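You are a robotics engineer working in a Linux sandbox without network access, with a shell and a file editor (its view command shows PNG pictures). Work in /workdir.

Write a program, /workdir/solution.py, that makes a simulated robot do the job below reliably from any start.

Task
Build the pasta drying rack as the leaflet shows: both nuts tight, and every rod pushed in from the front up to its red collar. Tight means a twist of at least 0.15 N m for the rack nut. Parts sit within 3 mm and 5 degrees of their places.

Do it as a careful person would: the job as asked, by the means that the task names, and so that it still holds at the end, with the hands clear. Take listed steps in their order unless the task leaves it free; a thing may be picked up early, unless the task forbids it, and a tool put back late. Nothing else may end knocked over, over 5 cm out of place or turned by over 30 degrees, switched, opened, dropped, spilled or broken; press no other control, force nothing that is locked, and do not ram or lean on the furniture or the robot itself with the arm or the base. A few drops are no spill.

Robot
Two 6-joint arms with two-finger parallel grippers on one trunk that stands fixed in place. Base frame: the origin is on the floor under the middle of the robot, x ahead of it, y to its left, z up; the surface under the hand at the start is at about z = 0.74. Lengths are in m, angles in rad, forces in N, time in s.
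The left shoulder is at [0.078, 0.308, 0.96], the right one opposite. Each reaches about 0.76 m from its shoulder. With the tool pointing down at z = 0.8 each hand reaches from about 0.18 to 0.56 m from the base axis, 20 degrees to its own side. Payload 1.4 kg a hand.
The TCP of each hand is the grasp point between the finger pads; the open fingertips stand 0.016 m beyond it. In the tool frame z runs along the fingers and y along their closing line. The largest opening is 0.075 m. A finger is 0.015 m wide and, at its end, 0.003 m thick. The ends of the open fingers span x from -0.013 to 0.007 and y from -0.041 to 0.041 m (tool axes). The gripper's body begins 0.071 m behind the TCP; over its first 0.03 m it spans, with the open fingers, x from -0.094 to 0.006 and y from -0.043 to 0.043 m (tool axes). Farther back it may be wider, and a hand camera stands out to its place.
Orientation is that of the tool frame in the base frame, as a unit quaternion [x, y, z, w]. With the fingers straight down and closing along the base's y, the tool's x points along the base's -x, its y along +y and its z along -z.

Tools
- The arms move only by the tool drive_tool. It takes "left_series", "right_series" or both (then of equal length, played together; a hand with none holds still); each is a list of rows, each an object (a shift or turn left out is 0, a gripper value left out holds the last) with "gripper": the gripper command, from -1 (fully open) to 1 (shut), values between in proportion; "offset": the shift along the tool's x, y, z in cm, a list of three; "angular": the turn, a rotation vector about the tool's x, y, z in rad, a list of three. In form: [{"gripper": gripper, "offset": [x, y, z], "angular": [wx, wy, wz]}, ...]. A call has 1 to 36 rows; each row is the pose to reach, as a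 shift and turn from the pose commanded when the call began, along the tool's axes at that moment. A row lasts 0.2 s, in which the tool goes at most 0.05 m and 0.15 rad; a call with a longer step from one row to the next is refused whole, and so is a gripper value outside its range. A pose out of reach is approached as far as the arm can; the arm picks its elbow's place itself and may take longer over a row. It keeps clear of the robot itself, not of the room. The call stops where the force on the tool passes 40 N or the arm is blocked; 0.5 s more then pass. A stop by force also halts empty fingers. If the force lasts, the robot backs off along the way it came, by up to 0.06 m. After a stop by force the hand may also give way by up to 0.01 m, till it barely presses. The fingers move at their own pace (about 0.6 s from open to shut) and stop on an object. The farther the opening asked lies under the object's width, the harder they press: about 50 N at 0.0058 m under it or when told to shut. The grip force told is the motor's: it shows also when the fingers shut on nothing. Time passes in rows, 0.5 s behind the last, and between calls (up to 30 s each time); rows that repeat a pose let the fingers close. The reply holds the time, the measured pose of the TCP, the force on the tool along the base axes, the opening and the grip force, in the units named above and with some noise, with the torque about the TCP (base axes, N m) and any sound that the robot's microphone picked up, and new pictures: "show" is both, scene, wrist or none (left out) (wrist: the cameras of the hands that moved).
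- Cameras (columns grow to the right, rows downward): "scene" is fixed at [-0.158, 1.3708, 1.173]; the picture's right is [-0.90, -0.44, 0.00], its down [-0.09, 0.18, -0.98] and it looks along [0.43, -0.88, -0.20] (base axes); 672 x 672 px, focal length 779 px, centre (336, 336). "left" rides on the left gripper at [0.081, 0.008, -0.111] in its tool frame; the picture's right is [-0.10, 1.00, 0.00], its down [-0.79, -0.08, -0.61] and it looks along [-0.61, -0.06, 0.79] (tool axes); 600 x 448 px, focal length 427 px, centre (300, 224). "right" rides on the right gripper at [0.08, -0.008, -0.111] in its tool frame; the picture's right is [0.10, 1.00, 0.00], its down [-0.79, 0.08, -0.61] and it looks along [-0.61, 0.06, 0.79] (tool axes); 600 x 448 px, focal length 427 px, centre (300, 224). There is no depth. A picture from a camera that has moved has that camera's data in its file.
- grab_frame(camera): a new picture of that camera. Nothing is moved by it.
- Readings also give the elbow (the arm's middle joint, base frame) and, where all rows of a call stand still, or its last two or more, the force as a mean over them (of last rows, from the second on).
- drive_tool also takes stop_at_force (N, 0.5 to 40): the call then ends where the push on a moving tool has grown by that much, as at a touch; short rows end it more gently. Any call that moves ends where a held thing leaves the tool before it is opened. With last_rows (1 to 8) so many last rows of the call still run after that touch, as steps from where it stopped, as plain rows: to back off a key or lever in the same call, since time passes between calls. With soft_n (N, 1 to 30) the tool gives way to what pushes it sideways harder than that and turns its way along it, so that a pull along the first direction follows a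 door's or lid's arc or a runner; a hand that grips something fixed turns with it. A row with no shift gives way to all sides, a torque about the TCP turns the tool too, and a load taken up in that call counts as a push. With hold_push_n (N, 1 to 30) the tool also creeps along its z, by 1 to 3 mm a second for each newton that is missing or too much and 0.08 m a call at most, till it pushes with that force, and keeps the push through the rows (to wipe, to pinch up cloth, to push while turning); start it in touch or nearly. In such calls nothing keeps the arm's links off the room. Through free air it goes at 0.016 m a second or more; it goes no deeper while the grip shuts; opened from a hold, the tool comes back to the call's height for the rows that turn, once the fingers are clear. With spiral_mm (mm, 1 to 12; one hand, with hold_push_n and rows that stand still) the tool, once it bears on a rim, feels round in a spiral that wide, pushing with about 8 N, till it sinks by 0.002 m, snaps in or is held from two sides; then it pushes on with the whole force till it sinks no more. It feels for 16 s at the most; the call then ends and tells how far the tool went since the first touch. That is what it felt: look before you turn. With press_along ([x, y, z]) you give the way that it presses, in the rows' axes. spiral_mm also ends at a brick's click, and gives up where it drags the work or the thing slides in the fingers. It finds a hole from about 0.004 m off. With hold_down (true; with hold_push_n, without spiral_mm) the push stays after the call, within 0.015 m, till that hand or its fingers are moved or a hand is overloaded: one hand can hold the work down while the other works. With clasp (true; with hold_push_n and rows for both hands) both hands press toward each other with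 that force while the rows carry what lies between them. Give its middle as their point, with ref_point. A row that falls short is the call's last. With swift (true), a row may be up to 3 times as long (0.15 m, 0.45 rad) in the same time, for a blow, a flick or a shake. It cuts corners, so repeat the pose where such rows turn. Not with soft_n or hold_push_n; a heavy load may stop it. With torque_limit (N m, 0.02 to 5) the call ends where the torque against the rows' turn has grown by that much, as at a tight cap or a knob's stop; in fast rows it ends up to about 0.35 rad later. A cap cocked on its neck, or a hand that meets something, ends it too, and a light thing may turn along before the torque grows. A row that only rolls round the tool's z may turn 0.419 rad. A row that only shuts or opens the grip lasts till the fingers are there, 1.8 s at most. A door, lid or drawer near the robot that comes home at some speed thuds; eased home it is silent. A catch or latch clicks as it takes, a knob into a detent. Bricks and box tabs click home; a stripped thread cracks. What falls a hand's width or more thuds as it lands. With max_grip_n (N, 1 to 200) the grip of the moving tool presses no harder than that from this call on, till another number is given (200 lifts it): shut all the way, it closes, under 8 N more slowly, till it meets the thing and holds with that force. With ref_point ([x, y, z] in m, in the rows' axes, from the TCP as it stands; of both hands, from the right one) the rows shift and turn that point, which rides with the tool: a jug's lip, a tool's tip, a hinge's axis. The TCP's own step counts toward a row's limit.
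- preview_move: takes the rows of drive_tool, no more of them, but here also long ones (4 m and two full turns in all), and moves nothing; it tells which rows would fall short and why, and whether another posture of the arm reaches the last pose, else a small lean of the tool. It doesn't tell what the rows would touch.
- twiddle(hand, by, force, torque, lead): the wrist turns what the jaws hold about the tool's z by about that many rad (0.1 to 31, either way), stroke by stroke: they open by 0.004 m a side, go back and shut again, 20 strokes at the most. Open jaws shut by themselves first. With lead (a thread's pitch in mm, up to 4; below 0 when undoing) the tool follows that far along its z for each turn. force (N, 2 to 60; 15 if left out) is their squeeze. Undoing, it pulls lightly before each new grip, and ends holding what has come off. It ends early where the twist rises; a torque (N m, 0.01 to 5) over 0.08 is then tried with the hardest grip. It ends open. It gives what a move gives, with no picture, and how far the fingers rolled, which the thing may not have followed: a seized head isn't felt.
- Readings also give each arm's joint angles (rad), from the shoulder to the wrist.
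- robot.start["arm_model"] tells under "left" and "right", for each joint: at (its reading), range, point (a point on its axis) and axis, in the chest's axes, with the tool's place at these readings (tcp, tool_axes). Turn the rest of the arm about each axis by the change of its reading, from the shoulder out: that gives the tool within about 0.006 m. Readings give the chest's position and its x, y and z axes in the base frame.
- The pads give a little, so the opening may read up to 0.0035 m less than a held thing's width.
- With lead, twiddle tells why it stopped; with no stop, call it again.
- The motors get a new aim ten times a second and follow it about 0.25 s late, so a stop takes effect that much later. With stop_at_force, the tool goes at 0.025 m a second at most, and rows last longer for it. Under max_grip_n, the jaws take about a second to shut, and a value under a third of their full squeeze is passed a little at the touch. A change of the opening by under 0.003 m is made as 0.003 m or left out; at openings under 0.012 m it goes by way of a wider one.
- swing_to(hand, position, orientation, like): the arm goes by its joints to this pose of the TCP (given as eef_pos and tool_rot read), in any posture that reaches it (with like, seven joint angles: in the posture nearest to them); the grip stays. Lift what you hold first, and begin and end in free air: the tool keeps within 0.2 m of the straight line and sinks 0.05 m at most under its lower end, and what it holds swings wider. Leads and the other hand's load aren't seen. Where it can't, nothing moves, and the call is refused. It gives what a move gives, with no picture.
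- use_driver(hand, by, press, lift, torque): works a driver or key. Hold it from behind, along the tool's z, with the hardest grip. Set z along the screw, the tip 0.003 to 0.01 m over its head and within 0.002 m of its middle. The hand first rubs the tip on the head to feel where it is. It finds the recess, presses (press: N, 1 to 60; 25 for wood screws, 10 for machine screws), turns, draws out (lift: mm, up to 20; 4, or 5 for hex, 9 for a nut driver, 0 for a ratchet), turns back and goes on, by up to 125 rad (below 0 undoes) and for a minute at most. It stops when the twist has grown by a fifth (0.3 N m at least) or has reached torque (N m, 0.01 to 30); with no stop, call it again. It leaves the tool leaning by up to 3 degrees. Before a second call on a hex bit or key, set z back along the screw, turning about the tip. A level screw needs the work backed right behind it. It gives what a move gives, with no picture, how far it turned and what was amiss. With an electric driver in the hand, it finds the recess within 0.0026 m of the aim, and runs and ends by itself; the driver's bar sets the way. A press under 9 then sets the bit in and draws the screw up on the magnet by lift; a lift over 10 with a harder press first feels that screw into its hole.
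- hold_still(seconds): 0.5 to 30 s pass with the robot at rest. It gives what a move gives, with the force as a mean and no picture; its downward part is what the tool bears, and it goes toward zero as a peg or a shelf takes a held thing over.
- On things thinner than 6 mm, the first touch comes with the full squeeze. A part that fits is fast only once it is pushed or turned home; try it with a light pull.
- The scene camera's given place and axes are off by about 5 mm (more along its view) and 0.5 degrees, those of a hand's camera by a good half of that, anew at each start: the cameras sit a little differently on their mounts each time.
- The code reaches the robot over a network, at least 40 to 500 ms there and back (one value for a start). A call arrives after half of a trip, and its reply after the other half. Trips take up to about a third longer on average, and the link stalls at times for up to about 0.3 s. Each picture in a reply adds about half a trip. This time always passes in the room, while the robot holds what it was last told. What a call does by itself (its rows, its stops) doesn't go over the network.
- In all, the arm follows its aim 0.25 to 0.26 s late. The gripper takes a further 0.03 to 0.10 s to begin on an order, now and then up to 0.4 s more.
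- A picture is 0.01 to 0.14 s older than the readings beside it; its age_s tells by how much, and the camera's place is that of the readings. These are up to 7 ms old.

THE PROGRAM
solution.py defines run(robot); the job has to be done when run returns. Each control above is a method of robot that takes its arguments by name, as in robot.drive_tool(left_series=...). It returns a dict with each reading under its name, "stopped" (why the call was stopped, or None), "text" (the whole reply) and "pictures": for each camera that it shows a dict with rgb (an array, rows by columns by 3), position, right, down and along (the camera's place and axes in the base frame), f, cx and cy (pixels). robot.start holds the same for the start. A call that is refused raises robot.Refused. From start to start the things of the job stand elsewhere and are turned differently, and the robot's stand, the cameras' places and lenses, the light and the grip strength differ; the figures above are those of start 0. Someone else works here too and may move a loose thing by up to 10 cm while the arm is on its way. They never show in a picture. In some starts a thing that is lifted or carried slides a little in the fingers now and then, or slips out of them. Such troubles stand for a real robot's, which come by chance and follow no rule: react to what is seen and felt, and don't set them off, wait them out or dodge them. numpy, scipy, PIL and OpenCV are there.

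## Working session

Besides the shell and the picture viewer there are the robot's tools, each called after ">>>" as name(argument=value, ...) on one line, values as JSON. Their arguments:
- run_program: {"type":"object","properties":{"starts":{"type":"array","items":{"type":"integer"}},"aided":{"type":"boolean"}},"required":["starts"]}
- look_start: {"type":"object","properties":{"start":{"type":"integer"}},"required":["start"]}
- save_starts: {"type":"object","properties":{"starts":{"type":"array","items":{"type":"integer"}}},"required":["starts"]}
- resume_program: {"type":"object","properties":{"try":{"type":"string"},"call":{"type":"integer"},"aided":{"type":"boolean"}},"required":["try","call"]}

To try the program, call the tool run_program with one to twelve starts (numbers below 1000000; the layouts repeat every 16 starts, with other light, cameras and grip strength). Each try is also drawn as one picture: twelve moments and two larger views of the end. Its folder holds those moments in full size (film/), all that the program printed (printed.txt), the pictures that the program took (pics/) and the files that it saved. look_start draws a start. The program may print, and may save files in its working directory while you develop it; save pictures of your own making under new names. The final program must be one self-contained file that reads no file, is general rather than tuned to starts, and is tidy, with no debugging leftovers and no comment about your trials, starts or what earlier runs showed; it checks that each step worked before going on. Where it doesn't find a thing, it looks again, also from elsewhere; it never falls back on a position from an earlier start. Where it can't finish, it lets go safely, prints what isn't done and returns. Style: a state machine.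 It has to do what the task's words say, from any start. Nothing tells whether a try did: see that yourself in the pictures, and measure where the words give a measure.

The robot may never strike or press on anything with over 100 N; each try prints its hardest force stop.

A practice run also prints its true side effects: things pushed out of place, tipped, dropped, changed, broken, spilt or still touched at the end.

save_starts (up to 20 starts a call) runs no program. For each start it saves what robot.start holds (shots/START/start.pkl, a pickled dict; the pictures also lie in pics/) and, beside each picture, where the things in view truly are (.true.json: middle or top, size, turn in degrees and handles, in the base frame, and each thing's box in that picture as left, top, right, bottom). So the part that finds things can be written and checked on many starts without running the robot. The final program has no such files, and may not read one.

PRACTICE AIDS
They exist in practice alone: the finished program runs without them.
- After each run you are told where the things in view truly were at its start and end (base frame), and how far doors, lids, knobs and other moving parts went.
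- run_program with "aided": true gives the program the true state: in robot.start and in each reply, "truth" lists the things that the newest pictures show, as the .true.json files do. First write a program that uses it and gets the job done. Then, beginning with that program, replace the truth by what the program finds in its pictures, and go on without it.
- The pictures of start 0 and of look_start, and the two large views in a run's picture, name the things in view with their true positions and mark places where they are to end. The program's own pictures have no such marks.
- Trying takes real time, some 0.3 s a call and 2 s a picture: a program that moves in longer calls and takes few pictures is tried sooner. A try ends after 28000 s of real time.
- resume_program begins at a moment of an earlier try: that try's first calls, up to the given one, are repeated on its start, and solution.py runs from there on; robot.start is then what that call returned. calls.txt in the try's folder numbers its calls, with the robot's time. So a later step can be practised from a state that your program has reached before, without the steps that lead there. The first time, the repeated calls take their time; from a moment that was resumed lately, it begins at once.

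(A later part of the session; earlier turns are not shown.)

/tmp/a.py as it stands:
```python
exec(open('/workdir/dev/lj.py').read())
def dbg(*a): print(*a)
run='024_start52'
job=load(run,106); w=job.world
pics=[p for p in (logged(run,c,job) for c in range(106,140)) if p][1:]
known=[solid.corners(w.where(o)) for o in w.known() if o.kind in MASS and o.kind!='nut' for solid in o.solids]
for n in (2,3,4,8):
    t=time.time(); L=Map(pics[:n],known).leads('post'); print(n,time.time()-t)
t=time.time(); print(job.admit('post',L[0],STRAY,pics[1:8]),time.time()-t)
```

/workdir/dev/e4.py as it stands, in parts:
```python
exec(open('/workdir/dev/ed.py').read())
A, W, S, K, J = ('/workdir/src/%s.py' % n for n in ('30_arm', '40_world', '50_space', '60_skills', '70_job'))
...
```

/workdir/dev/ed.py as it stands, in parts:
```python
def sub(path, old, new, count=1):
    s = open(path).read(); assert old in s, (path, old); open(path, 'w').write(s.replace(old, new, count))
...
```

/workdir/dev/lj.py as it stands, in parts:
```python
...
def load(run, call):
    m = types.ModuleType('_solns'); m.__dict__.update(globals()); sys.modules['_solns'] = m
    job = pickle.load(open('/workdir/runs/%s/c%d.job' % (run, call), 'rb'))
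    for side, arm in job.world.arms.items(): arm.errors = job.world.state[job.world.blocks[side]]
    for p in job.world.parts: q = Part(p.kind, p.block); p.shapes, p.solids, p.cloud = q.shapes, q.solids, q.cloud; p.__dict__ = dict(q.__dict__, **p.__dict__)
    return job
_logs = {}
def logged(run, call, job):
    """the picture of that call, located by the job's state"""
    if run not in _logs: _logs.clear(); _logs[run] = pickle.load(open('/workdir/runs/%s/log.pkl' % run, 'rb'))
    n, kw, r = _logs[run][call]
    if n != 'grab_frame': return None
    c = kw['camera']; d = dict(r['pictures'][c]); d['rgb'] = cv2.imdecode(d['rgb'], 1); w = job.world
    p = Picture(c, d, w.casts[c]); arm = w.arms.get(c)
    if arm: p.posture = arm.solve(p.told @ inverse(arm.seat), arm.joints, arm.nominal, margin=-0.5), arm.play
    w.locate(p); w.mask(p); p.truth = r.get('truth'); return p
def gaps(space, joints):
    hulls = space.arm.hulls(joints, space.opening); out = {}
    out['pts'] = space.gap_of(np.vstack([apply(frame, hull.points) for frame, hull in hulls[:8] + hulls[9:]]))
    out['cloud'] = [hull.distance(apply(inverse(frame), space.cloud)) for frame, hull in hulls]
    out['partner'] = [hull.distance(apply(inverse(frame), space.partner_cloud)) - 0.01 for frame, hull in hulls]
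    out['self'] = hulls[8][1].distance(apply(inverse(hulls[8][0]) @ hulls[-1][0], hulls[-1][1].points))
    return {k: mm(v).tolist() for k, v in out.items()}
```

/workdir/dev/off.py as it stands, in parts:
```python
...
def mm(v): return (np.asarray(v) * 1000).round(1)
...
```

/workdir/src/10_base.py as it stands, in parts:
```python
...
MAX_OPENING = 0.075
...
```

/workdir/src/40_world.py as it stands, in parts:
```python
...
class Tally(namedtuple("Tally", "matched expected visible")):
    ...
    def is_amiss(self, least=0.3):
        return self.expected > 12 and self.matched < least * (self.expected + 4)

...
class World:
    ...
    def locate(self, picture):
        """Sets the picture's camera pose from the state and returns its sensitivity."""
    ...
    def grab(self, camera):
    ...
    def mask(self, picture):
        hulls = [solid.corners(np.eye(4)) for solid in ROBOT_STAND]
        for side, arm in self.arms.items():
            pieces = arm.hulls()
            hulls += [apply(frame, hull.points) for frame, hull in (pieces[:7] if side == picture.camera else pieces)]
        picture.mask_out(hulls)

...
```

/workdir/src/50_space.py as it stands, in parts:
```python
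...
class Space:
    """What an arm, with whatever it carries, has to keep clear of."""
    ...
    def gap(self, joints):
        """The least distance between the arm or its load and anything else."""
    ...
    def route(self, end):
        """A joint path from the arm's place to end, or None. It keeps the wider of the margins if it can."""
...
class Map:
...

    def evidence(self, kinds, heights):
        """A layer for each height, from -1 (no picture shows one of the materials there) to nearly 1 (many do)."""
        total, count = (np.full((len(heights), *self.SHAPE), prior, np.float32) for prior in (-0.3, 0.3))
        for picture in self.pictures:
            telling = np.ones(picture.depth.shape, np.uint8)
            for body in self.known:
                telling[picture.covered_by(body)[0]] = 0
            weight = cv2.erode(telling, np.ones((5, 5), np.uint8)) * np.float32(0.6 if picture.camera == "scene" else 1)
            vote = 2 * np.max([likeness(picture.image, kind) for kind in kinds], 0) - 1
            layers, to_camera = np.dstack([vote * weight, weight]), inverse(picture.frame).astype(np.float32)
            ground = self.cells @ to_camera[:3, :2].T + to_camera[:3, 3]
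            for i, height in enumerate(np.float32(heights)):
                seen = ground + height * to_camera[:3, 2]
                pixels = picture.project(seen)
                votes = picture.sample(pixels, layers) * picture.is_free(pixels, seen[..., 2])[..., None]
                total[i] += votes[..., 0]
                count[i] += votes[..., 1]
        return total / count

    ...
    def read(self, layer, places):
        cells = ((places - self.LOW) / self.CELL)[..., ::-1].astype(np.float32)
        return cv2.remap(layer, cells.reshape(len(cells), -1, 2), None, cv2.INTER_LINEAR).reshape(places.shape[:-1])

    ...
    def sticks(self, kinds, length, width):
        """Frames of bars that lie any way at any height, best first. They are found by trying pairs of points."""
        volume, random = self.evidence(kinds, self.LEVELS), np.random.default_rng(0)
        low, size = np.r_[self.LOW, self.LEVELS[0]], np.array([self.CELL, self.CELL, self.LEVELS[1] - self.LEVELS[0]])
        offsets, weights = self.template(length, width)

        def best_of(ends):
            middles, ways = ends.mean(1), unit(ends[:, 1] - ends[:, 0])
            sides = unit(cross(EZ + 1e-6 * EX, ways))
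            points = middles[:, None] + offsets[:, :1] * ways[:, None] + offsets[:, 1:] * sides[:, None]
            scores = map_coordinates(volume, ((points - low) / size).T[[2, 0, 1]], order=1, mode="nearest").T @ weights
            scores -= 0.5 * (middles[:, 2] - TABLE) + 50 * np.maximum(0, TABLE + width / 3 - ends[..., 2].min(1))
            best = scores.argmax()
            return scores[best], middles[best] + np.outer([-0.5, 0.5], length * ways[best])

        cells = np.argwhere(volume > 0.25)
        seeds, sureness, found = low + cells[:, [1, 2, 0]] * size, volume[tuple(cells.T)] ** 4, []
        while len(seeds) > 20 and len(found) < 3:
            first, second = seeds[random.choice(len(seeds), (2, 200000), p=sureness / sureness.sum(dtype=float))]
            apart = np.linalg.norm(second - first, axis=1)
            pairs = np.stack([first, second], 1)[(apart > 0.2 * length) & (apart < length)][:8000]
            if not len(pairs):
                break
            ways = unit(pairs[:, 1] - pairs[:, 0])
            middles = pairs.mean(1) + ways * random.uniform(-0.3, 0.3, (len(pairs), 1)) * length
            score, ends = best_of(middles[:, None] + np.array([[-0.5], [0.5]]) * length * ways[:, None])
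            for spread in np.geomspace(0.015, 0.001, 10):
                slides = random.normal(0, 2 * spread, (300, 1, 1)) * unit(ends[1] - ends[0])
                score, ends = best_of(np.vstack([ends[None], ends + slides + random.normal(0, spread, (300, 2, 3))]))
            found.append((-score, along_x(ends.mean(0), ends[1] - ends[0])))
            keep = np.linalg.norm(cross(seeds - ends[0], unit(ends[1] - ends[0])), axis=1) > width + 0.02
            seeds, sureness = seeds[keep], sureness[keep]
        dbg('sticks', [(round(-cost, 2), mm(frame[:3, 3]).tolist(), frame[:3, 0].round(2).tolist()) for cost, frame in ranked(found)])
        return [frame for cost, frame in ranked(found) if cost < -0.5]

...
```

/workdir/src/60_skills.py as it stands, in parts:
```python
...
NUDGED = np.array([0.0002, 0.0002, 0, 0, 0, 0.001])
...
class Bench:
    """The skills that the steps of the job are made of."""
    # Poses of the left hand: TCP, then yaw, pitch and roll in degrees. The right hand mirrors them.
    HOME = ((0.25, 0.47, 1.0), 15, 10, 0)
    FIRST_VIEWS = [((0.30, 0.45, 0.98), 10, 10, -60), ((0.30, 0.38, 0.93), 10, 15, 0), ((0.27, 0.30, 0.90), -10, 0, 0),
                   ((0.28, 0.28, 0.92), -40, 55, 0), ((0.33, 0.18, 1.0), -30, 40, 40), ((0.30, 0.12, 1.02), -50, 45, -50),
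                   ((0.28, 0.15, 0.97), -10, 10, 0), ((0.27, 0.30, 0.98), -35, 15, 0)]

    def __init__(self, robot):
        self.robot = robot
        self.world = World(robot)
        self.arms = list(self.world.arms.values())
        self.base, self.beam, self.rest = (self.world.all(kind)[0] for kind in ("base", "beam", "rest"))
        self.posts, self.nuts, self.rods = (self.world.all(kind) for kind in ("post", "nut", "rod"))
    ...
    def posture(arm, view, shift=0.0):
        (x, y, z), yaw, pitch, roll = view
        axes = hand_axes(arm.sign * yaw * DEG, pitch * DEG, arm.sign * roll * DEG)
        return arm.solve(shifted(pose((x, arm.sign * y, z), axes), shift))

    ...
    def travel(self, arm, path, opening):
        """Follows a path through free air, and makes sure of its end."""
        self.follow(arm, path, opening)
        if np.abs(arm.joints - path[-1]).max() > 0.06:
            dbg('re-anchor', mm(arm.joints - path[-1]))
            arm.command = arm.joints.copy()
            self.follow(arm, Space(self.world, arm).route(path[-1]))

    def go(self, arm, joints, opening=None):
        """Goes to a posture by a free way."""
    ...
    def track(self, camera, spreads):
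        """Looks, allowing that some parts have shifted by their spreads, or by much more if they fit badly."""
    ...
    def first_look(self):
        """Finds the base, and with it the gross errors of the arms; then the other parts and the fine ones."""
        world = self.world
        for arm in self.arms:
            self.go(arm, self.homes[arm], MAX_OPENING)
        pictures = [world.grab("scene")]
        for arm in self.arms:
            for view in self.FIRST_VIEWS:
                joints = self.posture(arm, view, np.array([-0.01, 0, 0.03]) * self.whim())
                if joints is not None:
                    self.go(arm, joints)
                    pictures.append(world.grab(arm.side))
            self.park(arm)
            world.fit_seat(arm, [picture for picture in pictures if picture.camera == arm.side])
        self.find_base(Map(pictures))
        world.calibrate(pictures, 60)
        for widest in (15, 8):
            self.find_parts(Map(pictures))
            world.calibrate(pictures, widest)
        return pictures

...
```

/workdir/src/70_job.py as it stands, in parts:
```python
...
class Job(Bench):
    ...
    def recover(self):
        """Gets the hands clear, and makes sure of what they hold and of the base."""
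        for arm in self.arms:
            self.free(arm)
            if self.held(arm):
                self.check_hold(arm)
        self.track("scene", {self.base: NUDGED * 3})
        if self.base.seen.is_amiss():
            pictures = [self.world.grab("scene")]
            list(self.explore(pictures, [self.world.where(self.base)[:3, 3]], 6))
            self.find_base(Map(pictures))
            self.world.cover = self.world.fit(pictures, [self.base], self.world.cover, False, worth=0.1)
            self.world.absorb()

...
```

```bash
cd /workdir; python3 - <<'E'
exec(open('dev/ed.py').read())
sub('dev/lj.py','''    w.locate(p); w.mask(p); p.truth''','''    for k in range(call, -1, -1):
        rr = _logs[run][k][2]
        if 'left_joint angles' in rr:
            for a in w.arms.values(): a.read(rr)
            break
    w.locate(p); w.mask(p); p.truth''')
sub('src/50_space.py','''    def evidence(self, kinds, heights):''','''    def evidence(self, kinds, heights, doubt=0.3):''')
sub('src/50_space.py','''for prior in (-0.3, 0.3))''','''for prior in (-doubt, doubt))''')
sub('src/50_space.py','''self.evidence(kinds, self.LEVELS), np''','''self.evidence(kinds, self.LEVELS, 0.7), np''')
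sub('src/50_space.py','''            scores = map_coordinates(volume, ((points - low) / size).T[[2, 0, 1]], order=1, mode="nearest").T @ weights
''','''            votes = map_coordinates(volume, ((points - low) / size).T[[2, 0, 1]], order=1, mode="nearest").T
            scores = np.maximum(votes, -0.4) @ weights
''')
sub('src/50_space.py','volume > 0.25','volume > 0.15')
sub('src/50_space.py','if cost < -0.5]','if cost < -0.35]')
sub('src/50_space.py','(round(-cost, 2), mm','(round(-float(cost), 2), mm')
E
python3 /tmp/a.py
```

```text
sticks [(0.3, [563.2, -13.6, 796.0], [1.0, -0.07, -0.0]), (0.21, [548.3, -60.6, 818.5], [-0.5, -0.78, 0.38]), (0.19, [750.8, 257.2, 796.0], [-0.12, -0.99, 0.0])]
2 3.676717519760132
sticks [(0.3, [551.9, -12.8, 796.0], [1.0, -0.07, 0.0]), (0.22, [541.1, -60.8, 818.4], [-0.48, -0.79, 0.38]), (0.19, [754.0, 284.3, 796.0], [-0.12, -0.99, 0.0])]
3 2.537177801132202
sticks [(0.51, [566.9, -12.7, 796.0], [1.0, -0.09, 0.0]), (0.27, [534.5, 7.1, 822.0], [0.64, -0.39, -0.66]), (0.19, [759.3, 321.4, 796.0], [-0.14, -0.99, 0.0])]
4 2.799800395965576
sticks [(0.51, [566.9, -12.7, 796.0], [1.0, -0.09, 0.0]), (0.27, [534.5, 7.1, 822.0], [0.64, -0.39, -0.66]), (0.19, [759.3, 321.4, 796.0], [-0.14, -0.99, 0.0])]
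8 5.398501396179199
admit post [650.7 -12.7 780.4] [-1.    0.03  0.02] (128, 138, 150)
admit post [478.7  -7.5 784.4] [ 1.   -0.03 -0.02] (103, 132, 181)
admit post [652.7 -15.1 781.5] [-1.    0.04  0.01] (77, 107, 132)
admit post [479.4  -5.4 790.1] [ 1.   -0.07 -0.07] (67, 107, 161)
True 0.8617405891418457
```

```bash
cd /workdir; sed -i 's/if cost < -0.35\]/if cost < -0.25]/' src/50_space.py; dev/build.sh dev dev/hooks.py dev/xl.py dev/inject.py
```

```text
2574 solution.py
```

>>> run_program(starts=[64,65,66,67,68,69,70,71,72,73], aided=true)

```text
start 64: the program ran to its end; ended at 20 s after 12 calls; force stops 0; side effects: none; picture: runs/025_start64/film.png
truly, at the start (base frame, m): rack base middle [0.381, -0.014, 0.754], turned 89.0 degrees; rack post middle [0.501, 0.163, 0.87], turned -69.0 degrees; rack post middle [0.567, -0.005, 0.87], turned -69.0 degrees; rack beam middle [0.259, 0.018, 0.752], turned -95.0 degrees; drying rod middle [0.492, 0.373, 0.759], turned -105.0 degrees; drying rod middle [0.483, 0.339, 0.759], turned -105.0 degrees; drying rod middle [0.475, 0.308, 0.759], turned -105.0 degrees; drying rod middle [0.466, 0.276, 0.759], turned -105.0 degrees; drying rod middle [0.433, -0.31, 0.759], turned -105.0 degrees; drying rod middle [0.425, -0.342, 0.759], turned -105.0 degrees; drying rod middle [0.416, -0.374, 0.759], turned -105.0 degrees; drying rod middle [0.407, -0.406, 0.759], turned -105.0 degrees; drying rod middle [0.398, -0.439, 0.759], turned -105.0 degrees; rack nut middle [0.253, 0.316, 0.75], turned -93.0 degrees; rack nut middle [0.246, -0.226, 0.75], turned -104.0 degrees; rod cradle middle [0.416, -0.374, 0.75], turned -105.0 degrees
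truly, at the end (base frame, m): rack base middle [0.381, -0.014, 0.754], turned 89.0 degrees; rack post middle [0.501, 0.163, 0.87], turned -69.0 degrees; rack post middle [0.567, -0.005, 0.87], turned -69.0 degrees; rack beam middle [0.259, 0.018, 0.752], turned -95.0 degrees; drying rod middle [0.492, 0.373, 0.759], turned -105.0 degrees; drying rod middle [0.483, 0.339, 0.759], turned -105.0 degrees; drying rod middle [0.475, 0.308, 0.759], turned -105.0 degrees; drying rod middle [0.466, 0.276, 0.759], turned -105.0 degrees; drying rod middle [0.433, -0.31, 0.759], turned -105.0 degrees; drying rod middle [0.425, -0.342, 0.759], turned -105.0 degrees; drying rod middle [0.416, -0.374, 0.759], turned -105.0 degrees; drying rod middle [0.407, -0.406, 0.759], turned -105.0 degrees; drying rod middle [0.398, -0.439, 0.759], turned -105.0 degrees; rack nut middle [0.253, 0.316, 0.75], turned -93.0 degrees; rack nut middle [0.246, -0.226, 0.75], turned -104.0 degrees; rod cradle middle [0.479, 0.324, 0.75], turned -105.0 degrees
SURVEY: the left arm finds no way to a pose
: Input operand 1 does not have enough dimensions (has 0, gufunc core with signature (n?,k),(k,m?)->(n?,m?) requires 1)

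start 65: the program ran to its end; ended at 19 s after 12 calls; force stops 0; side effects: none; picture: runs/025_start65/film.png
truly, at the start (base frame, m): rack base middle [0.381, 0.093, 0.754], turned -89.0 degrees; rack post middle [0.512, 0.266, 0.87], turned -83.0 degrees; rack post middle [0.533, 0.087, 0.87], turned -83.0 degrees; rack beam middle [0.247, 0.085, 0.752], turned -86.0 degrees; drying rod middle [0.349, 0.527, 0.759], turned -61.0 degrees; drying rod middle [0.366, 0.497, 0.759], turned -61.0 degrees; drying rod middle [0.382, 0.468, 0.759], turned -61.0 degrees; drying rod middle [0.398, 0.439, 0.759], turned -61.0 degrees; drying rod middle [0.428, -0.209, 0.759], turned -101.0 degrees; drying rod middle [0.421, -0.241, 0.759], turned -101.0 degrees; drying rod middle [0.415, -0.274, 0.759], turned -101.0 degrees; drying rod middle [0.408, -0.306, 0.759], turned -101.0 degrees; drying rod middle [0.402, -0.34, 0.759], turned -101.0 degrees; rack nut middle [0.214, 0.418, 0.75], turned 84.0 degrees; rack nut middle [0.211, -0.165, 0.75], turned -74.0 degrees; rod cradle middle [0.373, 0.483, 0.75], turned -61.0 degrees
truly, at the end (base frame, m): rack base middle [0.381, 0.093, 0.754], turned -89.0 degrees; rack post middle [0.512, 0.266, 0.87], turned -83.0 degrees; rack post middle [0.533, 0.087, 0.87], turned -83.0 degrees; rack beam middle [0.247, 0.085, 0.752], turned -86.0 degrees; drying rod middle [0.349, 0.527, 0.759], turned -61.0 degrees; drying rod middle [0.366, 0.497, 0.759], turned -61.0 degrees; drying rod middle [0.382, 0.468, 0.759], turned -61.0 degrees; drying rod middle [0.398, 0.439, 0.759], turned -61.0 degrees; drying rod middle [0.428, -0.209, 0.759], turned -101.0 degrees; drying rod middle [0.421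, -0.241, 0.759], turned -101.0 degrees; drying rod middle [0.415, -0.274, 0.759], turned -101.0 degrees; drying rod middle [0.408, -0.306, 0.759], turned -101.0 degrees; drying rod middle [0.402, -0.34, 0.759], turned -101.0 degrees; rack nut middle [0.214, 0.418, 0.75], turned 84.0 degrees; rack nut middle [0.211, -0.165, 0.75], turned -74.0 degrees; rod cradle middle [0.373, 0.483, 0.75], turned -61.0 degrees
SURVEY: the left arm finds no way to a pose
: Input operand 1 does not have enough dimensions (has 0, gufunc core with signature (n?,k),(k,m?)->(n?,m?) requires 1)

start 66: the program ran to its end; ended at 21 s after 12 calls; force stops 0; side effects: none; picture: runs/025_start66/film.png
truly, at the start (base frame, m): rack base middle [0.447, 0.044, 0.754], turned -91.0 degrees; rack post middle [0.579, 0.178, 0.87], turned -96.0 degrees; rack post middle [0.56, -0.001, 0.87], turned -96.0 degrees; rack beam middle [0.286, 0.026, 0.752], turned -94.0 degrees; drying rod middle [0.472, 0.473, 0.759], turned -98.0 degrees; drying rod middle [0.467, 0.439, 0.759], turned -98.0 degrees; drying rod middle [0.462, 0.406, 0.759], turned -98.0 degrees; drying rod middle [0.458, 0.373, 0.759], turned -98.0 degrees; drying rod middle [0.503, -0.241, 0.759], turned -87.0 degrees; drying rod middle [0.505, -0.274, 0.759], turned -87.0 degrees; drying rod middle [0.506, -0.307, 0.759], turned -87.0 degrees; drying rod middle [0.508, -0.34, 0.759], turned -87.0 degrees; drying rod middle [0.51, -0.375, 0.759], turned -87.0 degrees; rack nut middle [0.326, 0.309, 0.75], turned -125.0 degrees; rack nut middle [0.341, -0.247, 0.75], turned -88.0 degrees; rod cradle middle [0.506, -0.308, 0.75], turned -87.0 degrees
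truly, at the end (base frame, m): rack base middle [0.447, 0.044, 0.754], turned -91.0 degrees; rack post middle [0.579, 0.178, 0.87], turned -96.0 degrees; rack post middle [0.56, -0.001, 0.87], turned -96.0 degrees; rack beam middle [0.286, 0.026, 0.752], turned -94.0 degrees; drying rod middle [0.472, 0.473, 0.759], turned -98.0 degrees; drying rod middle [0.467, 0.439, 0.759], turned -98.0 degrees; drying rod middle [0.462, 0.406, 0.759], turned -98.0 degrees; drying rod middle [0.458, 0.373, 0.759], turned -98.0 degrees; drying rod middle [0.503, -0.241, 0.759], turned -87.0 degrees; drying rod middle [0.505, -0.274, 0.759], turned -87.0 degrees; drying rod middle [0.506, -0.307, 0.759], turned -87.0 degrees; drying rod middle [0.508, -0.34, 0.759], turned -87.0 degrees; drying rod middle [0.51, -0.375, 0.759], turned -87.0 degrees; rack nut middle [0.326, 0.309, 0.75], turned -125.0 degrees; rack nut middle [0.341, -0.247, 0.75], turned -88.0 degrees; rod cradle middle [0.465, 0.423, 0.75], turned -98.0 degrees
SURVEY: the left arm finds no way to a pose
: Input operand 1 does not have enough dimensions (has 0, gufunc core with signature (n?,k),(k,m?)->(n?,m?) requires 1)

start 67: the program ran to its end; ended at 19 s after 12 calls; force stops 0; side effects: none; picture: runs/025_start67/film.png
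truly, at the start (base frame, m): rack base middle [0.475, 0.031, 0.754], turned -89.0 degrees; rack post middle [0.674, 0.164, 0.87], turned -108.0 degrees; rack post middle [0.62, -0.007, 0.87], turned -108.0 degrees; rack beam middle [0.368, 0.031, 0.752], turned -85.0 degrees; drying rod middle [0.548, 0.418, 0.759], turned -90.0 degrees; drying rod middle [0.548, 0.384, 0.759], turned -90.0 degrees; drying rod middle [0.548, 0.351, 0.759], turned -90.0 degrees; drying rod middle [0.548, 0.318, 0.759], turned -90.0 degrees; drying rod middle [0.487, -0.255, 0.759], turned -82.0 degrees; drying rod middle [0.492, -0.288, 0.759], turned -82.0 degrees; drying rod middle [0.496, -0.321, 0.759], turned -82.0 degrees; drying rod middle [0.501, -0.353, 0.759], turned -82.0 degrees; drying rod middle [0.505, -0.387, 0.759], turned -82.0 degrees; rack nut middle [0.329, 0.3, 0.75], turned -79.0 degrees; rack nut middle [0.313, -0.265, 0.75], turned -97.0 degrees; rod cradle middle [0.496, -0.321, 0.75], turned -82.0 degrees
truly, at the end (base frame, m): rack base middle [0.475, 0.031, 0.754], turned -89.0 degrees; rack post middle [0.674, 0.164, 0.87], turned -108.0 degrees; rack post middle [0.62, -0.007, 0.87], turned -108.0 degrees; rack beam middle [0.368, 0.031, 0.752], turned -85.0 degrees; drying rod middle [0.548, 0.418, 0.759], turned -90.0 degrees; drying rod middle [0.548, 0.384, 0.759], turned -90.0 degrees; drying rod middle [0.548, 0.351, 0.759], turned -90.0 degrees; drying rod middle [0.548, 0.318, 0.759], turned -90.0 degrees; drying rod middle [0.487, -0.255, 0.759], turned -82.0 degrees; drying rod middle [0.492, -0.288, 0.759], turned -82.0 degrees; drying rod middle [0.496, -0.321, 0.759], turned -82.0 degrees; drying rod middle [0.501, -0.353, 0.759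], turned -82.0 degrees; drying rod middle [0.505, -0.387, 0.759], turned -82.0 degrees; rack nut middle [0.329, 0.3, 0.75], turned -79.0 degrees; rack nut middle [0.313, -0.265, 0.75], turned -97.0 degrees; rod cradle middle [0.548, 0.368, 0.75], turned -90.0 degrees
SURVEY: the left arm finds no way to a pose
: Input operand 1 does not have enough dimensions (has 0, gufunc core with signature (n?,k),(k,m?)->(n?,m?) requires 1)

start 68: the program ran to its end; ended at 26 s after 12 calls; force stops 0; side effects: none; picture: runs/025_start68/film.png
truly, at the start (base frame, m): rack base middle [0.47, 0.021, 0.754], turned -85.0 degrees; rack post middle [0.682, 0.083, 0.87], turned -113.0 degrees; rack post middle [0.611, -0.083, 0.87], turned -113.0 degrees; rack beam middle [0.323, 0.028, 0.752], turned 95.0 degrees; drying rod middle [0.522, 0.4, 0.759], turned -94.0 degrees; drying rod middle [0.52, 0.366, 0.759], turned -94.0 degrees; drying rod middle [0.518, 0.333, 0.759], turned -94.0 degrees; drying rod middle [0.515, 0.3, 0.759], turned -94.0 degrees; drying rod middle [0.474, -0.314, 0.759], turned -91.0 degrees; drying rod middle [0.474, -0.347, 0.759], turned -91.0 degrees; drying rod middle [0.473, -0.38, 0.759], turned -91.0 degrees; drying rod middle [0.472, -0.413, 0.759], turned -91.0 degrees; drying rod middle [0.471, -0.447, 0.759], turned -91.0 degrees; rack nut middle [0.344, 0.312, 0.75], turned -88.0 degrees; rack nut middle [0.389, -0.234, 0.75], turned 46.0 degrees; rod cradle middle [0.519, 0.35, 0.75], turned -94.0 degrees
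truly, at the end (base frame, m): rack base middle [0.47, 0.021, 0.754], turned -85.0 degrees; rack post middle [0.682, 0.083, 0.87], turned -113.0 degrees; rack post middle [0.611, -0.083, 0.87], turned -113.0 degrees; rack beam middle [0.323, 0.028, 0.752], turned 95.0 degrees; drying rod middle [0.522, 0.4, 0.759], turned -94.0 degrees; drying rod middle [0.52, 0.366, 0.759], turned -94.0 degrees; drying rod middle [0.518, 0.333, 0.759], turned -94.0 degrees; drying rod middle [0.515, 0.3, 0.759], turned -94.0 degrees; drying rod middle [0.474, -0.314, 0.759], turned -91.0 degrees; drying rod middle [0.474, -0.347, 0.759], turned -91.0 degrees; drying rod middle [0.473, -0.38, 0.759], turned -91.0 degrees; drying rod middle [0.472, -0.413, 0.759], turned -91.0 degrees; drying rod middle [0.471, -0.447, 0.759], turned -91.0 degrees; rack nut middle [0.344, 0.312, 0.75], turned -88.0 degrees; rack nut middle [0.389, -0.234, 0.75], turned 46.0 degrees; rod cradle middle [0.519, 0.35, 0.75], turned -94.0 degrees
SURVEY: the left arm finds no way to a pose
: Input operand 1 does not have enough dimensions (has 0, gufunc core with signature (n?,k),(k,m?)->(n?,m?) requires 1)

start 69: the program ran to its end; ended at 19 s after 12 calls; force stops 0; side effects: none; picture: runs/025_start69/film.png
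truly, at the start (base frame, m): rack base middle [0.368, 0.14, 0.754], turned -90.0 degrees; rack post middle [0.587, 0.223, 0.87], turned -107.0 degrees; rack post middle [0.534, 0.051, 0.87], turned -107.0 degrees; rack beam middle [0.243, 0.123, 0.752], turned -100.0 degrees; drying rod middle [0.369, 0.548, 0.759], turned -79.0 degrees; drying rod middle [0.376, 0.514, 0.759], turned -79.0 degrees; drying rod middle [0.382, 0.482, 0.759], turned -79.0 degrees; drying rod middle [0.388, 0.449, 0.759], turned -79.0 degrees; drying rod middle [0.439, -0.142, 0.759], turned -106.0 degrees; drying rod middle [0.43, -0.173, 0.759], turned -106.0 degrees; drying rod middle [0.421, -0.205, 0.759], turned -106.0 degrees; drying rod middle [0.413, -0.237, 0.759], turned -106.0 degrees; drying rod middle [0.403, -0.27, 0.759], turned -106.0 degrees; rack nut middle [0.198, 0.451, 0.75], turned -92.0 degrees; rack nut middle [0.251, -0.18, 0.75], turned -77.0 degrees; rod cradle middle [0.421, -0.206, 0.75], turned -106.0 degrees
truly, at the end (base frame, m): rack base middle [0.368, 0.14, 0.754], turned -90.0 degrees; rack post middle [0.587, 0.223, 0.87], turned -107.0 degrees; rack post middle [0.534, 0.051, 0.87], turned -107.0 degrees; rack beam middle [0.243, 0.123, 0.752], turned -100.0 degrees; drying rod middle [0.369, 0.548, 0.759], turned -79.0 degrees; drying rod middle [0.376, 0.514, 0.759], turned -79.0 degrees; drying rod middle [0.382, 0.482, 0.759], turned -79.0 degrees; drying rod middle [0.388, 0.449, 0.759], turned -79.0 degrees; drying rod middle [0.439, -0.142, 0.759], turned -106.0 degrees; drying rod middle [0.43, -0.173, 0.759], turned -106.0 degrees; drying rod middle [0.421, -0.205, 0.759], turned -106.0 degrees; drying rod middle [0.413, -0.237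, 0.759], turned -106.0 degrees; drying rod middle [0.403, -0.27, 0.759], turned -106.0 degrees; rack nut middle [0.198, 0.451, 0.75], turned -92.0 degrees; rack nut middle [0.251, -0.18, 0.75], turned -77.0 degrees; rod cradle middle [0.379, 0.498, 0.75], turned -79.0 degrees
SURVEY: the left arm finds no way to a pose
: Input operand 1 does not have enough dimensions (has 0, gufunc core with signature (n?,k),(k,m?)->(n?,m?) requires 1)

start 70: the program ran to its end; ended at 19 s after 12 calls; force stops 0; side effects: none; picture: runs/025_start70/film.png
truly, at the start (base frame, m): rack base middle [0.395, 0.039, 0.754], turned -92.0 degrees; rack post middle [0.513, 0.151, 0.87], turned -88.0 degrees; rack beam middle [0.263, 0.085, 0.752], turned -101.0 degrees; drying rod middle [0.367, 0.463, 0.759], turned -73.0 degrees; drying rod middle [0.377, 0.43, 0.759], turned -73.0 degrees; drying rod middle [0.387, 0.399, 0.759], turned -73.0 degrees; drying rod middle [0.397, 0.367, 0.759], turned -73.0 degrees; drying rod middle [0.415, -0.256, 0.759], turned -92.0 degrees; drying rod middle [0.414, -0.289, 0.759], turned -92.0 degrees; drying rod middle [0.413, -0.322, 0.759], turned -92.0 degrees; drying rod middle [0.412, -0.355, 0.759], turned -92.0 degrees; drying rod middle [0.411, -0.389, 0.759], turned -92.0 degrees; rack nut middle [0.227, 0.335, 0.75], turned -93.0 degrees; rack nut middle [0.279, -0.17, 0.75], turned -102.0 degrees; rod cradle middle [0.382, 0.415, 0.75], turned -73.0 degrees; rod cradle middle [0.413, -0.322, 0.75], turned -92.0 degrees
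truly, at the end (base frame, m): rack base middle [0.395, 0.039, 0.754], turned -92.0 degrees; rack post middle [0.513, 0.151, 0.87], turned -88.0 degrees; rack post middle [0.519, -0.029, 0.87], turned -88.0 degrees; rack beam middle [0.263, 0.085, 0.752], turned -101.0 degrees; drying rod middle [0.367, 0.463, 0.759], turned -73.0 degrees; drying rod middle [0.377, 0.43, 0.759], turned -73.0 degrees; drying rod middle [0.387, 0.399, 0.759], turned -73.0 degrees; drying rod middle [0.397, 0.367, 0.759], turned -73.0 degrees; drying rod middle [0.415, -0.256, 0.759], turned -92.0 degrees; drying rod middle [0.414, -0.289, 0.759], turned -92.0 degrees; drying rod middle [0.413, -0.322, 0.759], turned -92.0 degrees; drying rod middle [0.412, -0.355, 0.759], turned -92.0 degrees; drying rod middle [0.411, -0.389, 0.759], turned -92.0 degrees; rack nut middle [0.227, 0.335, 0.75], turned -93.0 degrees; rack nut middle [0.279, -0.17, 0.75], turned -102.0 degrees; rod cradle middle [0.382, 0.415, 0.75], turned -73.0 degrees
SURVEY: the left arm finds no way to a pose
: Input operand 1 does not have enough dimensions (has 0, gufunc core with signature (n?,k),(k,m?)->(n?,m?) requires 1)

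start 71: the program ran to its end; ended at 17 s after 12 calls; force stops 0; side effects: none; picture: runs/025_start71/film.png
truly, at the start (base frame, m): rack base middle [0.377, -0.053, 0.754], turned -101.0 degrees; rack post middle [0.52, 0.04, 0.87], turned -90.0 degrees; rack post middle [0.52, -0.14, 0.87], turned -90.0 degrees; rack beam middle [0.607, -0.143, 0.752], turned -83.0 degrees; drying rod middle [0.427, 0.342, 0.759], turned -82.0 degrees; drying rod middle [0.432, 0.308, 0.759], turned -82.0 degrees; drying rod middle [0.437, 0.275, 0.759], turned -82.0 degrees; drying rod middle [0.442, 0.242, 0.759], turned -82.0 degrees; drying rod middle [0.395, -0.351, 0.759], turned -91.0 degrees; drying rod middle [0.395, -0.384, 0.759], turned -91.0 degrees; drying rod middle [0.394, -0.417, 0.759], turned -91.0 degrees; drying rod middle [0.393, -0.45, 0.759], turned -91.0 degrees; drying rod middle [0.393, -0.484, 0.759], turned -91.0 degrees; rack nut middle [0.23, 0.258, 0.75], turned -68.0 degrees; rack nut middle [0.218, -0.356, 0.75], turned -121.0 degrees; rod cradle middle [0.435, 0.292, 0.75], turned -82.0 degrees
truly, at the end (base frame, m): rack base middle [0.377, -0.053, 0.754], turned -101.0 degrees; rack post middle [0.52, 0.04, 0.87], turned -90.0 degrees; rack post middle [0.52, -0.14, 0.87], turned -90.0 degrees; rack beam middle [0.607, -0.143, 0.752], turned -83.0 degrees; drying rod middle [0.427, 0.342, 0.759], turned -82.0 degrees; drying rod middle [0.432, 0.308, 0.759], turned -82.0 degrees; drying rod middle [0.437, 0.275, 0.759], turned -82.0 degrees; drying rod middle [0.442, 0.242, 0.759], turned -82.0 degrees; drying rod middle [0.395, -0.351, 0.759], turned -91.0 degrees; drying rod middle [0.395, -0.384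, 0.759], turned -91.0 degrees; drying rod middle [0.394, -0.417, 0.759], turned -91.0 degrees; drying rod middle [0.393, -0.45, 0.759], turned -91.0 degrees; drying rod middle [0.393, -0.484, 0.759], turned -91.0 degrees; rack nut middle [0.23, 0.258, 0.75], turned -68.0 degrees; rack nut middle [0.218, -0.356, 0.75], turned -121.0 degrees; rod cradle middle [0.435, 0.292, 0.75], turned -82.0 degrees
SURVEY: the left arm finds no way to a pose
: Input operand 1 does not have enough dimensions (has 0, gufunc core with signature (n?,k),(k,m?)->(n?,m?) requires 1)

start 72: the program ran to its end; ended at 21 s after 12 calls; force stops 0; side effects: none; picture: runs/025_start72/film.png
truly, at the start (base frame, m): rack base middle [0.392, 0.006, 0.754], turned -86.0 degrees; rack post middle [0.542, 0.054, 0.87], turned -86.0 degrees; rack post middle [0.553, -0.126, 0.87], turned -86.0 degrees; rack beam middle [0.246, 0.007, 0.752], turned -90.0 degrees; drying rod middle [0.476, 0.424, 0.759], turned -84.0 degrees; drying rod middle [0.479, 0.39, 0.759], turned -84.0 degrees; drying rod middle [0.482, 0.357, 0.759], turned -84.0 degrees; drying rod middle [0.486, 0.325, 0.759], turned -84.0 degrees; drying rod middle [0.5, -0.274, 0.759], turned -107.0 degrees; drying rod middle [0.49, -0.306, 0.759], turned -107.0 degrees; drying rod middle [0.481, -0.337, 0.759], turned -107.0 degrees; drying rod middle [0.471, -0.369, 0.759], turned -107.0 degrees; drying rod middle [0.461, -0.402, 0.759], turned -107.0 degrees; rack nut middle [0.291, 0.293, 0.75], turned -115.0 degrees; rack nut middle [0.266, -0.25, 0.75], turned -114.0 degrees; rod cradle middle [0.48, -0.338, 0.75], turned -107.0 degrees
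truly, at the end (base frame, m): rack base middle [0.392, 0.006, 0.754], turned -86.0 degrees; rack post middle [0.542, 0.054, 0.87], turned -86.0 degrees; rack post middle [0.553, -0.126, 0.87], turned -86.0 degrees; rack beam middle [0.246, 0.007, 0.752], turned -90.0 degrees; drying rod middle [0.476, 0.424, 0.759], turned -84.0 degrees; drying rod middle [0.479, 0.39, 0.759], turned -84.0 degrees; drying rod middle [0.482, 0.357, 0.759], turned -84.0 degrees; drying rod middle [0.486, 0.325, 0.759], turned -84.0 degrees; drying rod middle [0.5, -0.274, 0.759], turned -107.0 degrees; drying rod middle [0.49, -0.306, 0.759], turned -107.0 degrees; drying rod middle [0.481, -0.337, 0.759], turned -107.0 degrees; drying rod middle [0.471, -0.369, 0.759], turned -107.0 degrees; drying rod middle [0.461, -0.402, 0.759], turned -107.0 degrees; rack nut middle [0.291, 0.293, 0.75], turned -115.0 degrees; rack nut middle [0.266, -0.25, 0.75], turned -114.0 degrees; rod cradle middle [0.481, 0.375, 0.75], turned -84.0 degrees
SURVEY: the left arm finds no way to a pose
: Input operand 1 does not have enough dimensions (has 0, gufunc core with signature (n?,k),(k,m?)->(n?,m?) requires 1)

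start 73: the program ran to its end; ended at 19 s after 12 calls; force stops 0; side effects: none; picture: runs/025_start73/film.png
truly, at the start (base frame, m): rack base middle [0.442, 0.152, 0.754], turned 94.0 degrees; rack post middle [0.648, 0.208, 0.87], turned -110.0 degrees; rack post middle [0.587, 0.039, 0.87], turned -110.0 degrees; rack beam middle [0.303, 0.15, 0.752], turned -91.0 degrees; drying rod middle [0.457, 0.555, 0.759], turned -80.0 degrees; drying rod middle [0.463, 0.521, 0.759], turned -80.0 degrees; drying rod middle [0.469, 0.489, 0.759], turned -80.0 degrees; drying rod middle [0.475, 0.457, 0.759], turned -80.0 degrees; drying rod middle [0.487, -0.14, 0.759], turned -101.0 degrees; drying rod middle [0.48, -0.173, 0.759], turned -101.0 degrees; drying rod middle [0.474, -0.205, 0.759], turned -101.0 degrees; drying rod middle [0.468, -0.238, 0.759], turned -101.0 degrees; drying rod middle [0.462, -0.271, 0.759], turned -101.0 degrees; rack nut middle [0.288, 0.45, 0.75], turned -78.0 degrees; rack nut middle [0.297, -0.151, 0.75], turned -102.0 degrees; post rest middle [0.618, 0.124, 0.753], turned -110.0 degrees
truly, at the end (base frame, m): rack base middle [0.442, 0.152, 0.754], turned 94.0 degrees; rack post middle [0.648, 0.208, 0.87], turned -110.0 degrees; rack post middle [0.587, 0.039, 0.87], turned -110.0 degrees; rack beam middle [0.303, 0.15, 0.752], turned -91.0 degrees; drying rod middle [0.457, 0.555, 0.759], turned -80.0 degrees; drying rod middle [0.463, 0.521, 0.759], turned -80.0 degrees; drying rod middle [0.469, 0.489, 0.759], turned -80.0 degrees; drying rod middle [0.475, 0.457, 0.759], turned -80.0 degrees; drying rod middle [0.487, -0.14, 0.759], turned -101.0 degrees; drying rod middle [0.48,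 -0.173, 0.759], turned -101.0 degrees; drying rod middle [0.474, -0.205, 0.759], turned -101.0 degrees; drying rod middle [0.468, -0.238, 0.759], turned -101.0 degrees; drying rod middle [0.462, -0.271, 0.759], turned -101.0 degrees; rack nut middle [0.288, 0.45, 0.75], turned -78.0 degrees; rack nut middle [0.297, -0.151, 0.75], turned -102.0 degrees; rod cradle middle [0.466, 0.506, 0.75], turned -80.0 degrees
SURVEY: the left arm finds no way to a pose
: Input operand 1 does not have enough dimensions (has 0, gufunc core with signature (n?,k),(k,m?)->(n?,m?) requires 1)
```

```bash
cd /workdir; cat dev/off.py | head -40; cat > /tmp/b.py <<'E'
exec(open('/workdir/dev/lj.py').read())
job=load('025_start64',0)
for arm in job.arms:
    s=Space(job.world,arm,opening=0.075)
    print([mm(s.gap(job.posture(arm,v))) for v in job.FIRST_VIEWS+[job.HOME]])
arm=job.arms[0]
for v in job.FIRST_VIEWS: print(gaps(s,job.posture(job.arms[1],v))['pts'],end=' ')
E
python3 /tmp/b.py
```

```text
"""offline helpers: exec the sources, build a Job with true part poses for a saved start"""
import glob, json, pickle, sys
for f in sorted(glob.glob('/workdir/src/*.py')): exec(compile(open(f).read(), f, 'exec'))
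np.set_printoptions(precision=4, suppress=True, linewidth=170)
def dbg(*a): pass
def mm(v): return (np.asarray(v) * 1000).round(1)
def dg(v): return np.degrees(v).round(1)
class Fake:
    def __init__(s, n): s.start = pickle.load(open('/workdir/shots/%d/start.pkl' % n, 'rb'))
def truth(n):
    out = []
    for c in ('scene', 'left', 'right'):
        for t in json.load(open('/workdir/shots/%d/pics/000_%s.true.json' % (n, c)))['things']:
            if not any(u['name'] == t['name'] and u['centre'] == t['centre'] for u in out): out.append(t)
    return out
def true_job(n):
    job = Job(Fake(n)); w = job.world; z = np.zeros(6)
    for t in truth(n):
        c, yaw = t['centre'], t['yaw'] * DEG
        k = {'rack base': 'base', 'rack beam': 'beam', 'rack post': 'post', 'rack nut': 'nut', 'drying rod': 'rod', 'post rest': 'rest'}.get(t['name'])
        if not k: continue
        p = next(p for p in w.all(k) if p.frame is None)
        if k in ('base', 'beam', 'rest'): yaw = np.pi / 2 + wrap(yaw - np.pi / 2, np.pi)
        if k == 'rod': yaw = wrap(yaw + np.pi / 2, np.pi)
        w.put(p, flat(c[0], c[1], {'post': 0.766, 'nut': 0.74}.get(k, c[2]), yaw), z)
    return job
[np.float64(30.0), np.float64(30.0), np.float64(30.0), np.float64(-5.1), np.float64(30.0), np.float64(30.0), np.float64(30.0), np.float64(30.0), np.float64(30.0)]
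[np.float64(30.0), np.float64(30.0), np.float64(30.0), np.float64(-5.5), np.float64(30.0), np.float64(30.0), np.float64(30.0), np.float64(30.0), np.float64(30.0)]
79.2 92.5 76.9 -5.5 107.0 115.8 88.0 69.6 
```

```bash
cd /workdir; python3 - <<'E'
exec(open('dev/ed.py').read())
sub('src/60_skills.py','((0.28, 0.28, 0.92), -40, 55, 0)','((0.29, 0.28, 0.945), -40, 50, 0)')
sub('src/60_skills.py','''                if joints is not None:
                    self.go(arm, joints)
                    pictures.append(world.grab(arm.side))''','''                path = joints is not None and Space(world, arm).route(joints)
                if path:
                    self.travel(arm, path, MAX_OPENING)
                    pictures.append(world.grab(arm.side))''')
sub('src/70_job.py','''        self.track("scene", {self.base: NUDGED * 3})
        if self.base.seen.is_amiss():
            pictures = [self''','''        if not self.first_poses:
            return
        self.track("scene", {self.base: NUDGED * 3})
        if self.base.seen.is_amiss():
            pictures = [self''')
E
python3 /tmp/b.py | head -2; dev/build.sh dev dev/hooks.py dev/xl.py dev/inject.py
```

```text
[np.float64(30.0), np.float64(30.0), np.float64(30.0), np.float64(30.0), np.float64(30.0), np.float64(30.0), np.float64(30.0), np.float64(30.0), np.float64(30.0)]
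[np.float64(30.0), np.float64(30.0), np.float64(30.0), np.float64(30.0), np.float64(30.0), np.float64(30.0), np.float64(30.0), np.float64(30.0), np.float64(30.0)]
2577 solution.py
```

>>> run_program(starts=[64,67], aided=true)

```text
start 64: the program ran to its end; ended at 901 s after 408 calls; force stops 0; side effects: none; picture: runs/026_start64/film.png
truly, at the start (base frame, m): rack base middle [0.381, -0.014, 0.754], turned 89.0 degrees; rack post middle [0.501, 0.163, 0.87], turned -69.0 degrees; rack post middle [0.567, -0.005, 0.87], turned -69.0 degrees; rack beam middle [0.259, 0.018, 0.752], turned -95.0 degrees; drying rod middle [0.492, 0.373, 0.759], turned -105.0 degrees; drying rod middle [0.483, 0.339, 0.759], turned -105.0 degrees; drying rod middle [0.475, 0.308, 0.759], turned -105.0 degrees; drying rod middle [0.466, 0.276, 0.759], turned -105.0 degrees; drying rod middle [0.433, -0.31, 0.759], turned -105.0 degrees; drying rod middle [0.425, -0.342, 0.759], turned -105.0 degrees; drying rod middle [0.416, -0.374, 0.759], turned -105.0 degrees; drying rod middle [0.407, -0.406, 0.759], turned -105.0 degrees; drying rod middle [0.398, -0.439, 0.759], turned -105.0 degrees; rack nut middle [0.253, 0.316, 0.75], turned -93.0 degrees; rack nut middle [0.246, -0.226, 0.75], turned -104.0 degrees; rod cradle middle [0.416, -0.374, 0.75], turned -105.0 degrees
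truly, at the end (base frame, m): rack base middle [0.381, -0.014, 0.754], turned 89.0 degrees; rack post middle [0.383, 0.172, 0.872], turned 0.0 degrees; rack post middle [0.379, -0.2, 0.872], turned -91.0 degrees; rack beam middle [0.381, -0.014, 0.97], turned -91.0 degrees; drying rod middle [0.493, 0.373, 0.759], turned -105.0 degrees; drying rod middle [0.484, 0.34, 0.759], turned -105.0 degrees; drying rod middle [0.475, 0.308, 0.759], turned -105.0 degrees; drying rod middle [0.466, 0.276, 0.759], turned -105.0 degrees; drying rod middle [0.433, -0.31, 0.759], turned -105.0 degrees; drying rod middle [0.425, -0.342, 0.759], turned -105.0 degrees; drying rod middle [0.416, -0.374, 0.759], turned -105.0 degrees; drying rod middle [0.407, -0.406, 0.759], turned -105.0 degrees; drying rod middle [0.398, -0.439, 0.759], turned -105.0 degrees; rack nut middle [0.355, 0.217, 0.75], turned 126.0 degrees; rack nut middle [0.433, 0.135, 0.781], turned 143.0 degrees; post rest middle [0.534, 0.079, 0.753], turned -69.0 degrees
POST: the post does not go into its place
NUT: the nut slipped out of the left hand
NUT: the nut is out of reach
NUT: the nut is out of reach
NUT: the nut slipped out of the left hand
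SEARCH: the left arm was stopped: a pose was out of reach
NUT: the nut is out of reach
NUT: the nut is out of reach
Not done: 2 x nut, 9 x rod

start 67: the program ran to its end; ended at 923 s after 375 calls; force stops 0; side effects: rack knob0 on the floor; picture: runs/026_start67/film.png
truly, at the start (base frame, m): rack base middle [0.475, 0.031, 0.754], turned -89.0 degrees; rack post middle [0.674, 0.164, 0.87], turned -108.0 degrees; rack post middle [0.62, -0.007, 0.87], turned -108.0 degrees; rack beam middle [0.368, 0.031, 0.752], turned -85.0 degrees; drying rod middle [0.548, 0.418, 0.759], turned -90.0 degrees; drying rod middle [0.548, 0.384, 0.759], turned -90.0 degrees; drying rod middle [0.548, 0.351, 0.759], turned -90.0 degrees; drying rod middle [0.548, 0.318, 0.759], turned -90.0 degrees; drying rod middle [0.487, -0.255, 0.759], turned -82.0 degrees; drying rod middle [0.492, -0.288, 0.759], turned -82.0 degrees; drying rod middle [0.496, -0.321, 0.759], turned -82.0 degrees; drying rod middle [0.501, -0.353, 0.759], turned -82.0 degrees; drying rod middle [0.505, -0.387, 0.759], turned -82.0 degrees; rack nut middle [0.329, 0.3, 0.75], turned -79.0 degrees; rack nut middle [0.313, -0.265, 0.75], turned -97.0 degrees; rod cradle middle [0.496, -0.321, 0.75], turned -82.0 degrees
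truly, at the end (base frame, m): rack base middle [0.475, 0.031, 0.754], turned -89.0 degrees; rack post middle [0.473, 0.217, 0.872], turned -89.0 degrees; rack post middle [0.478, -0.155, 0.872], turned -179.0 degrees; rack beam middle [0.475, 0.03, 0.97], turned -89.0 degrees; drying rod middle [0.548, 0.418, 0.759], turned -90.0 degrees; drying rod middle [0.548, 0.384, 0.759], turned -90.0 degrees; drying rod middle [0.548, 0.351, 0.759], turned -90.0 degrees; drying rod middle [0.548, 0.318, 0.759], turned -90.0 degrees; drying rod middle [0.487, -0.255, 0.759], turned -82.0 degrees; drying rod middle [0.492, -0.288, 0.759], turned -82.0 degrees; drying rod middle [0.496, -0.321, 0.759], turned -82.0 degrees; drying rod middle [0.501, -0.353, 0.759], turned -82.0 degrees; drying rod middle [0.505, -0.387, 0.759], turned -82.0 degrees; rack nut middle [0.313, -0.265, 0.75], turned -97.0 degrees; rod cradle middle [0.496, -0.321, 0.75], turned -82.0 degrees; rod cradle middle [0.548, 0.368, 0.75], turned -90.0 degrees
POST: the post slipped out of the left hand
POST: the post cannot be lined up
BEAM: the beam slipped out of the right hand
NUT: the nut slipped out of the left hand
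SEARCH: a nut is not to be found
SEARCH: a nut is not to be found
Not done: 2 x nut, 9 x rod
```

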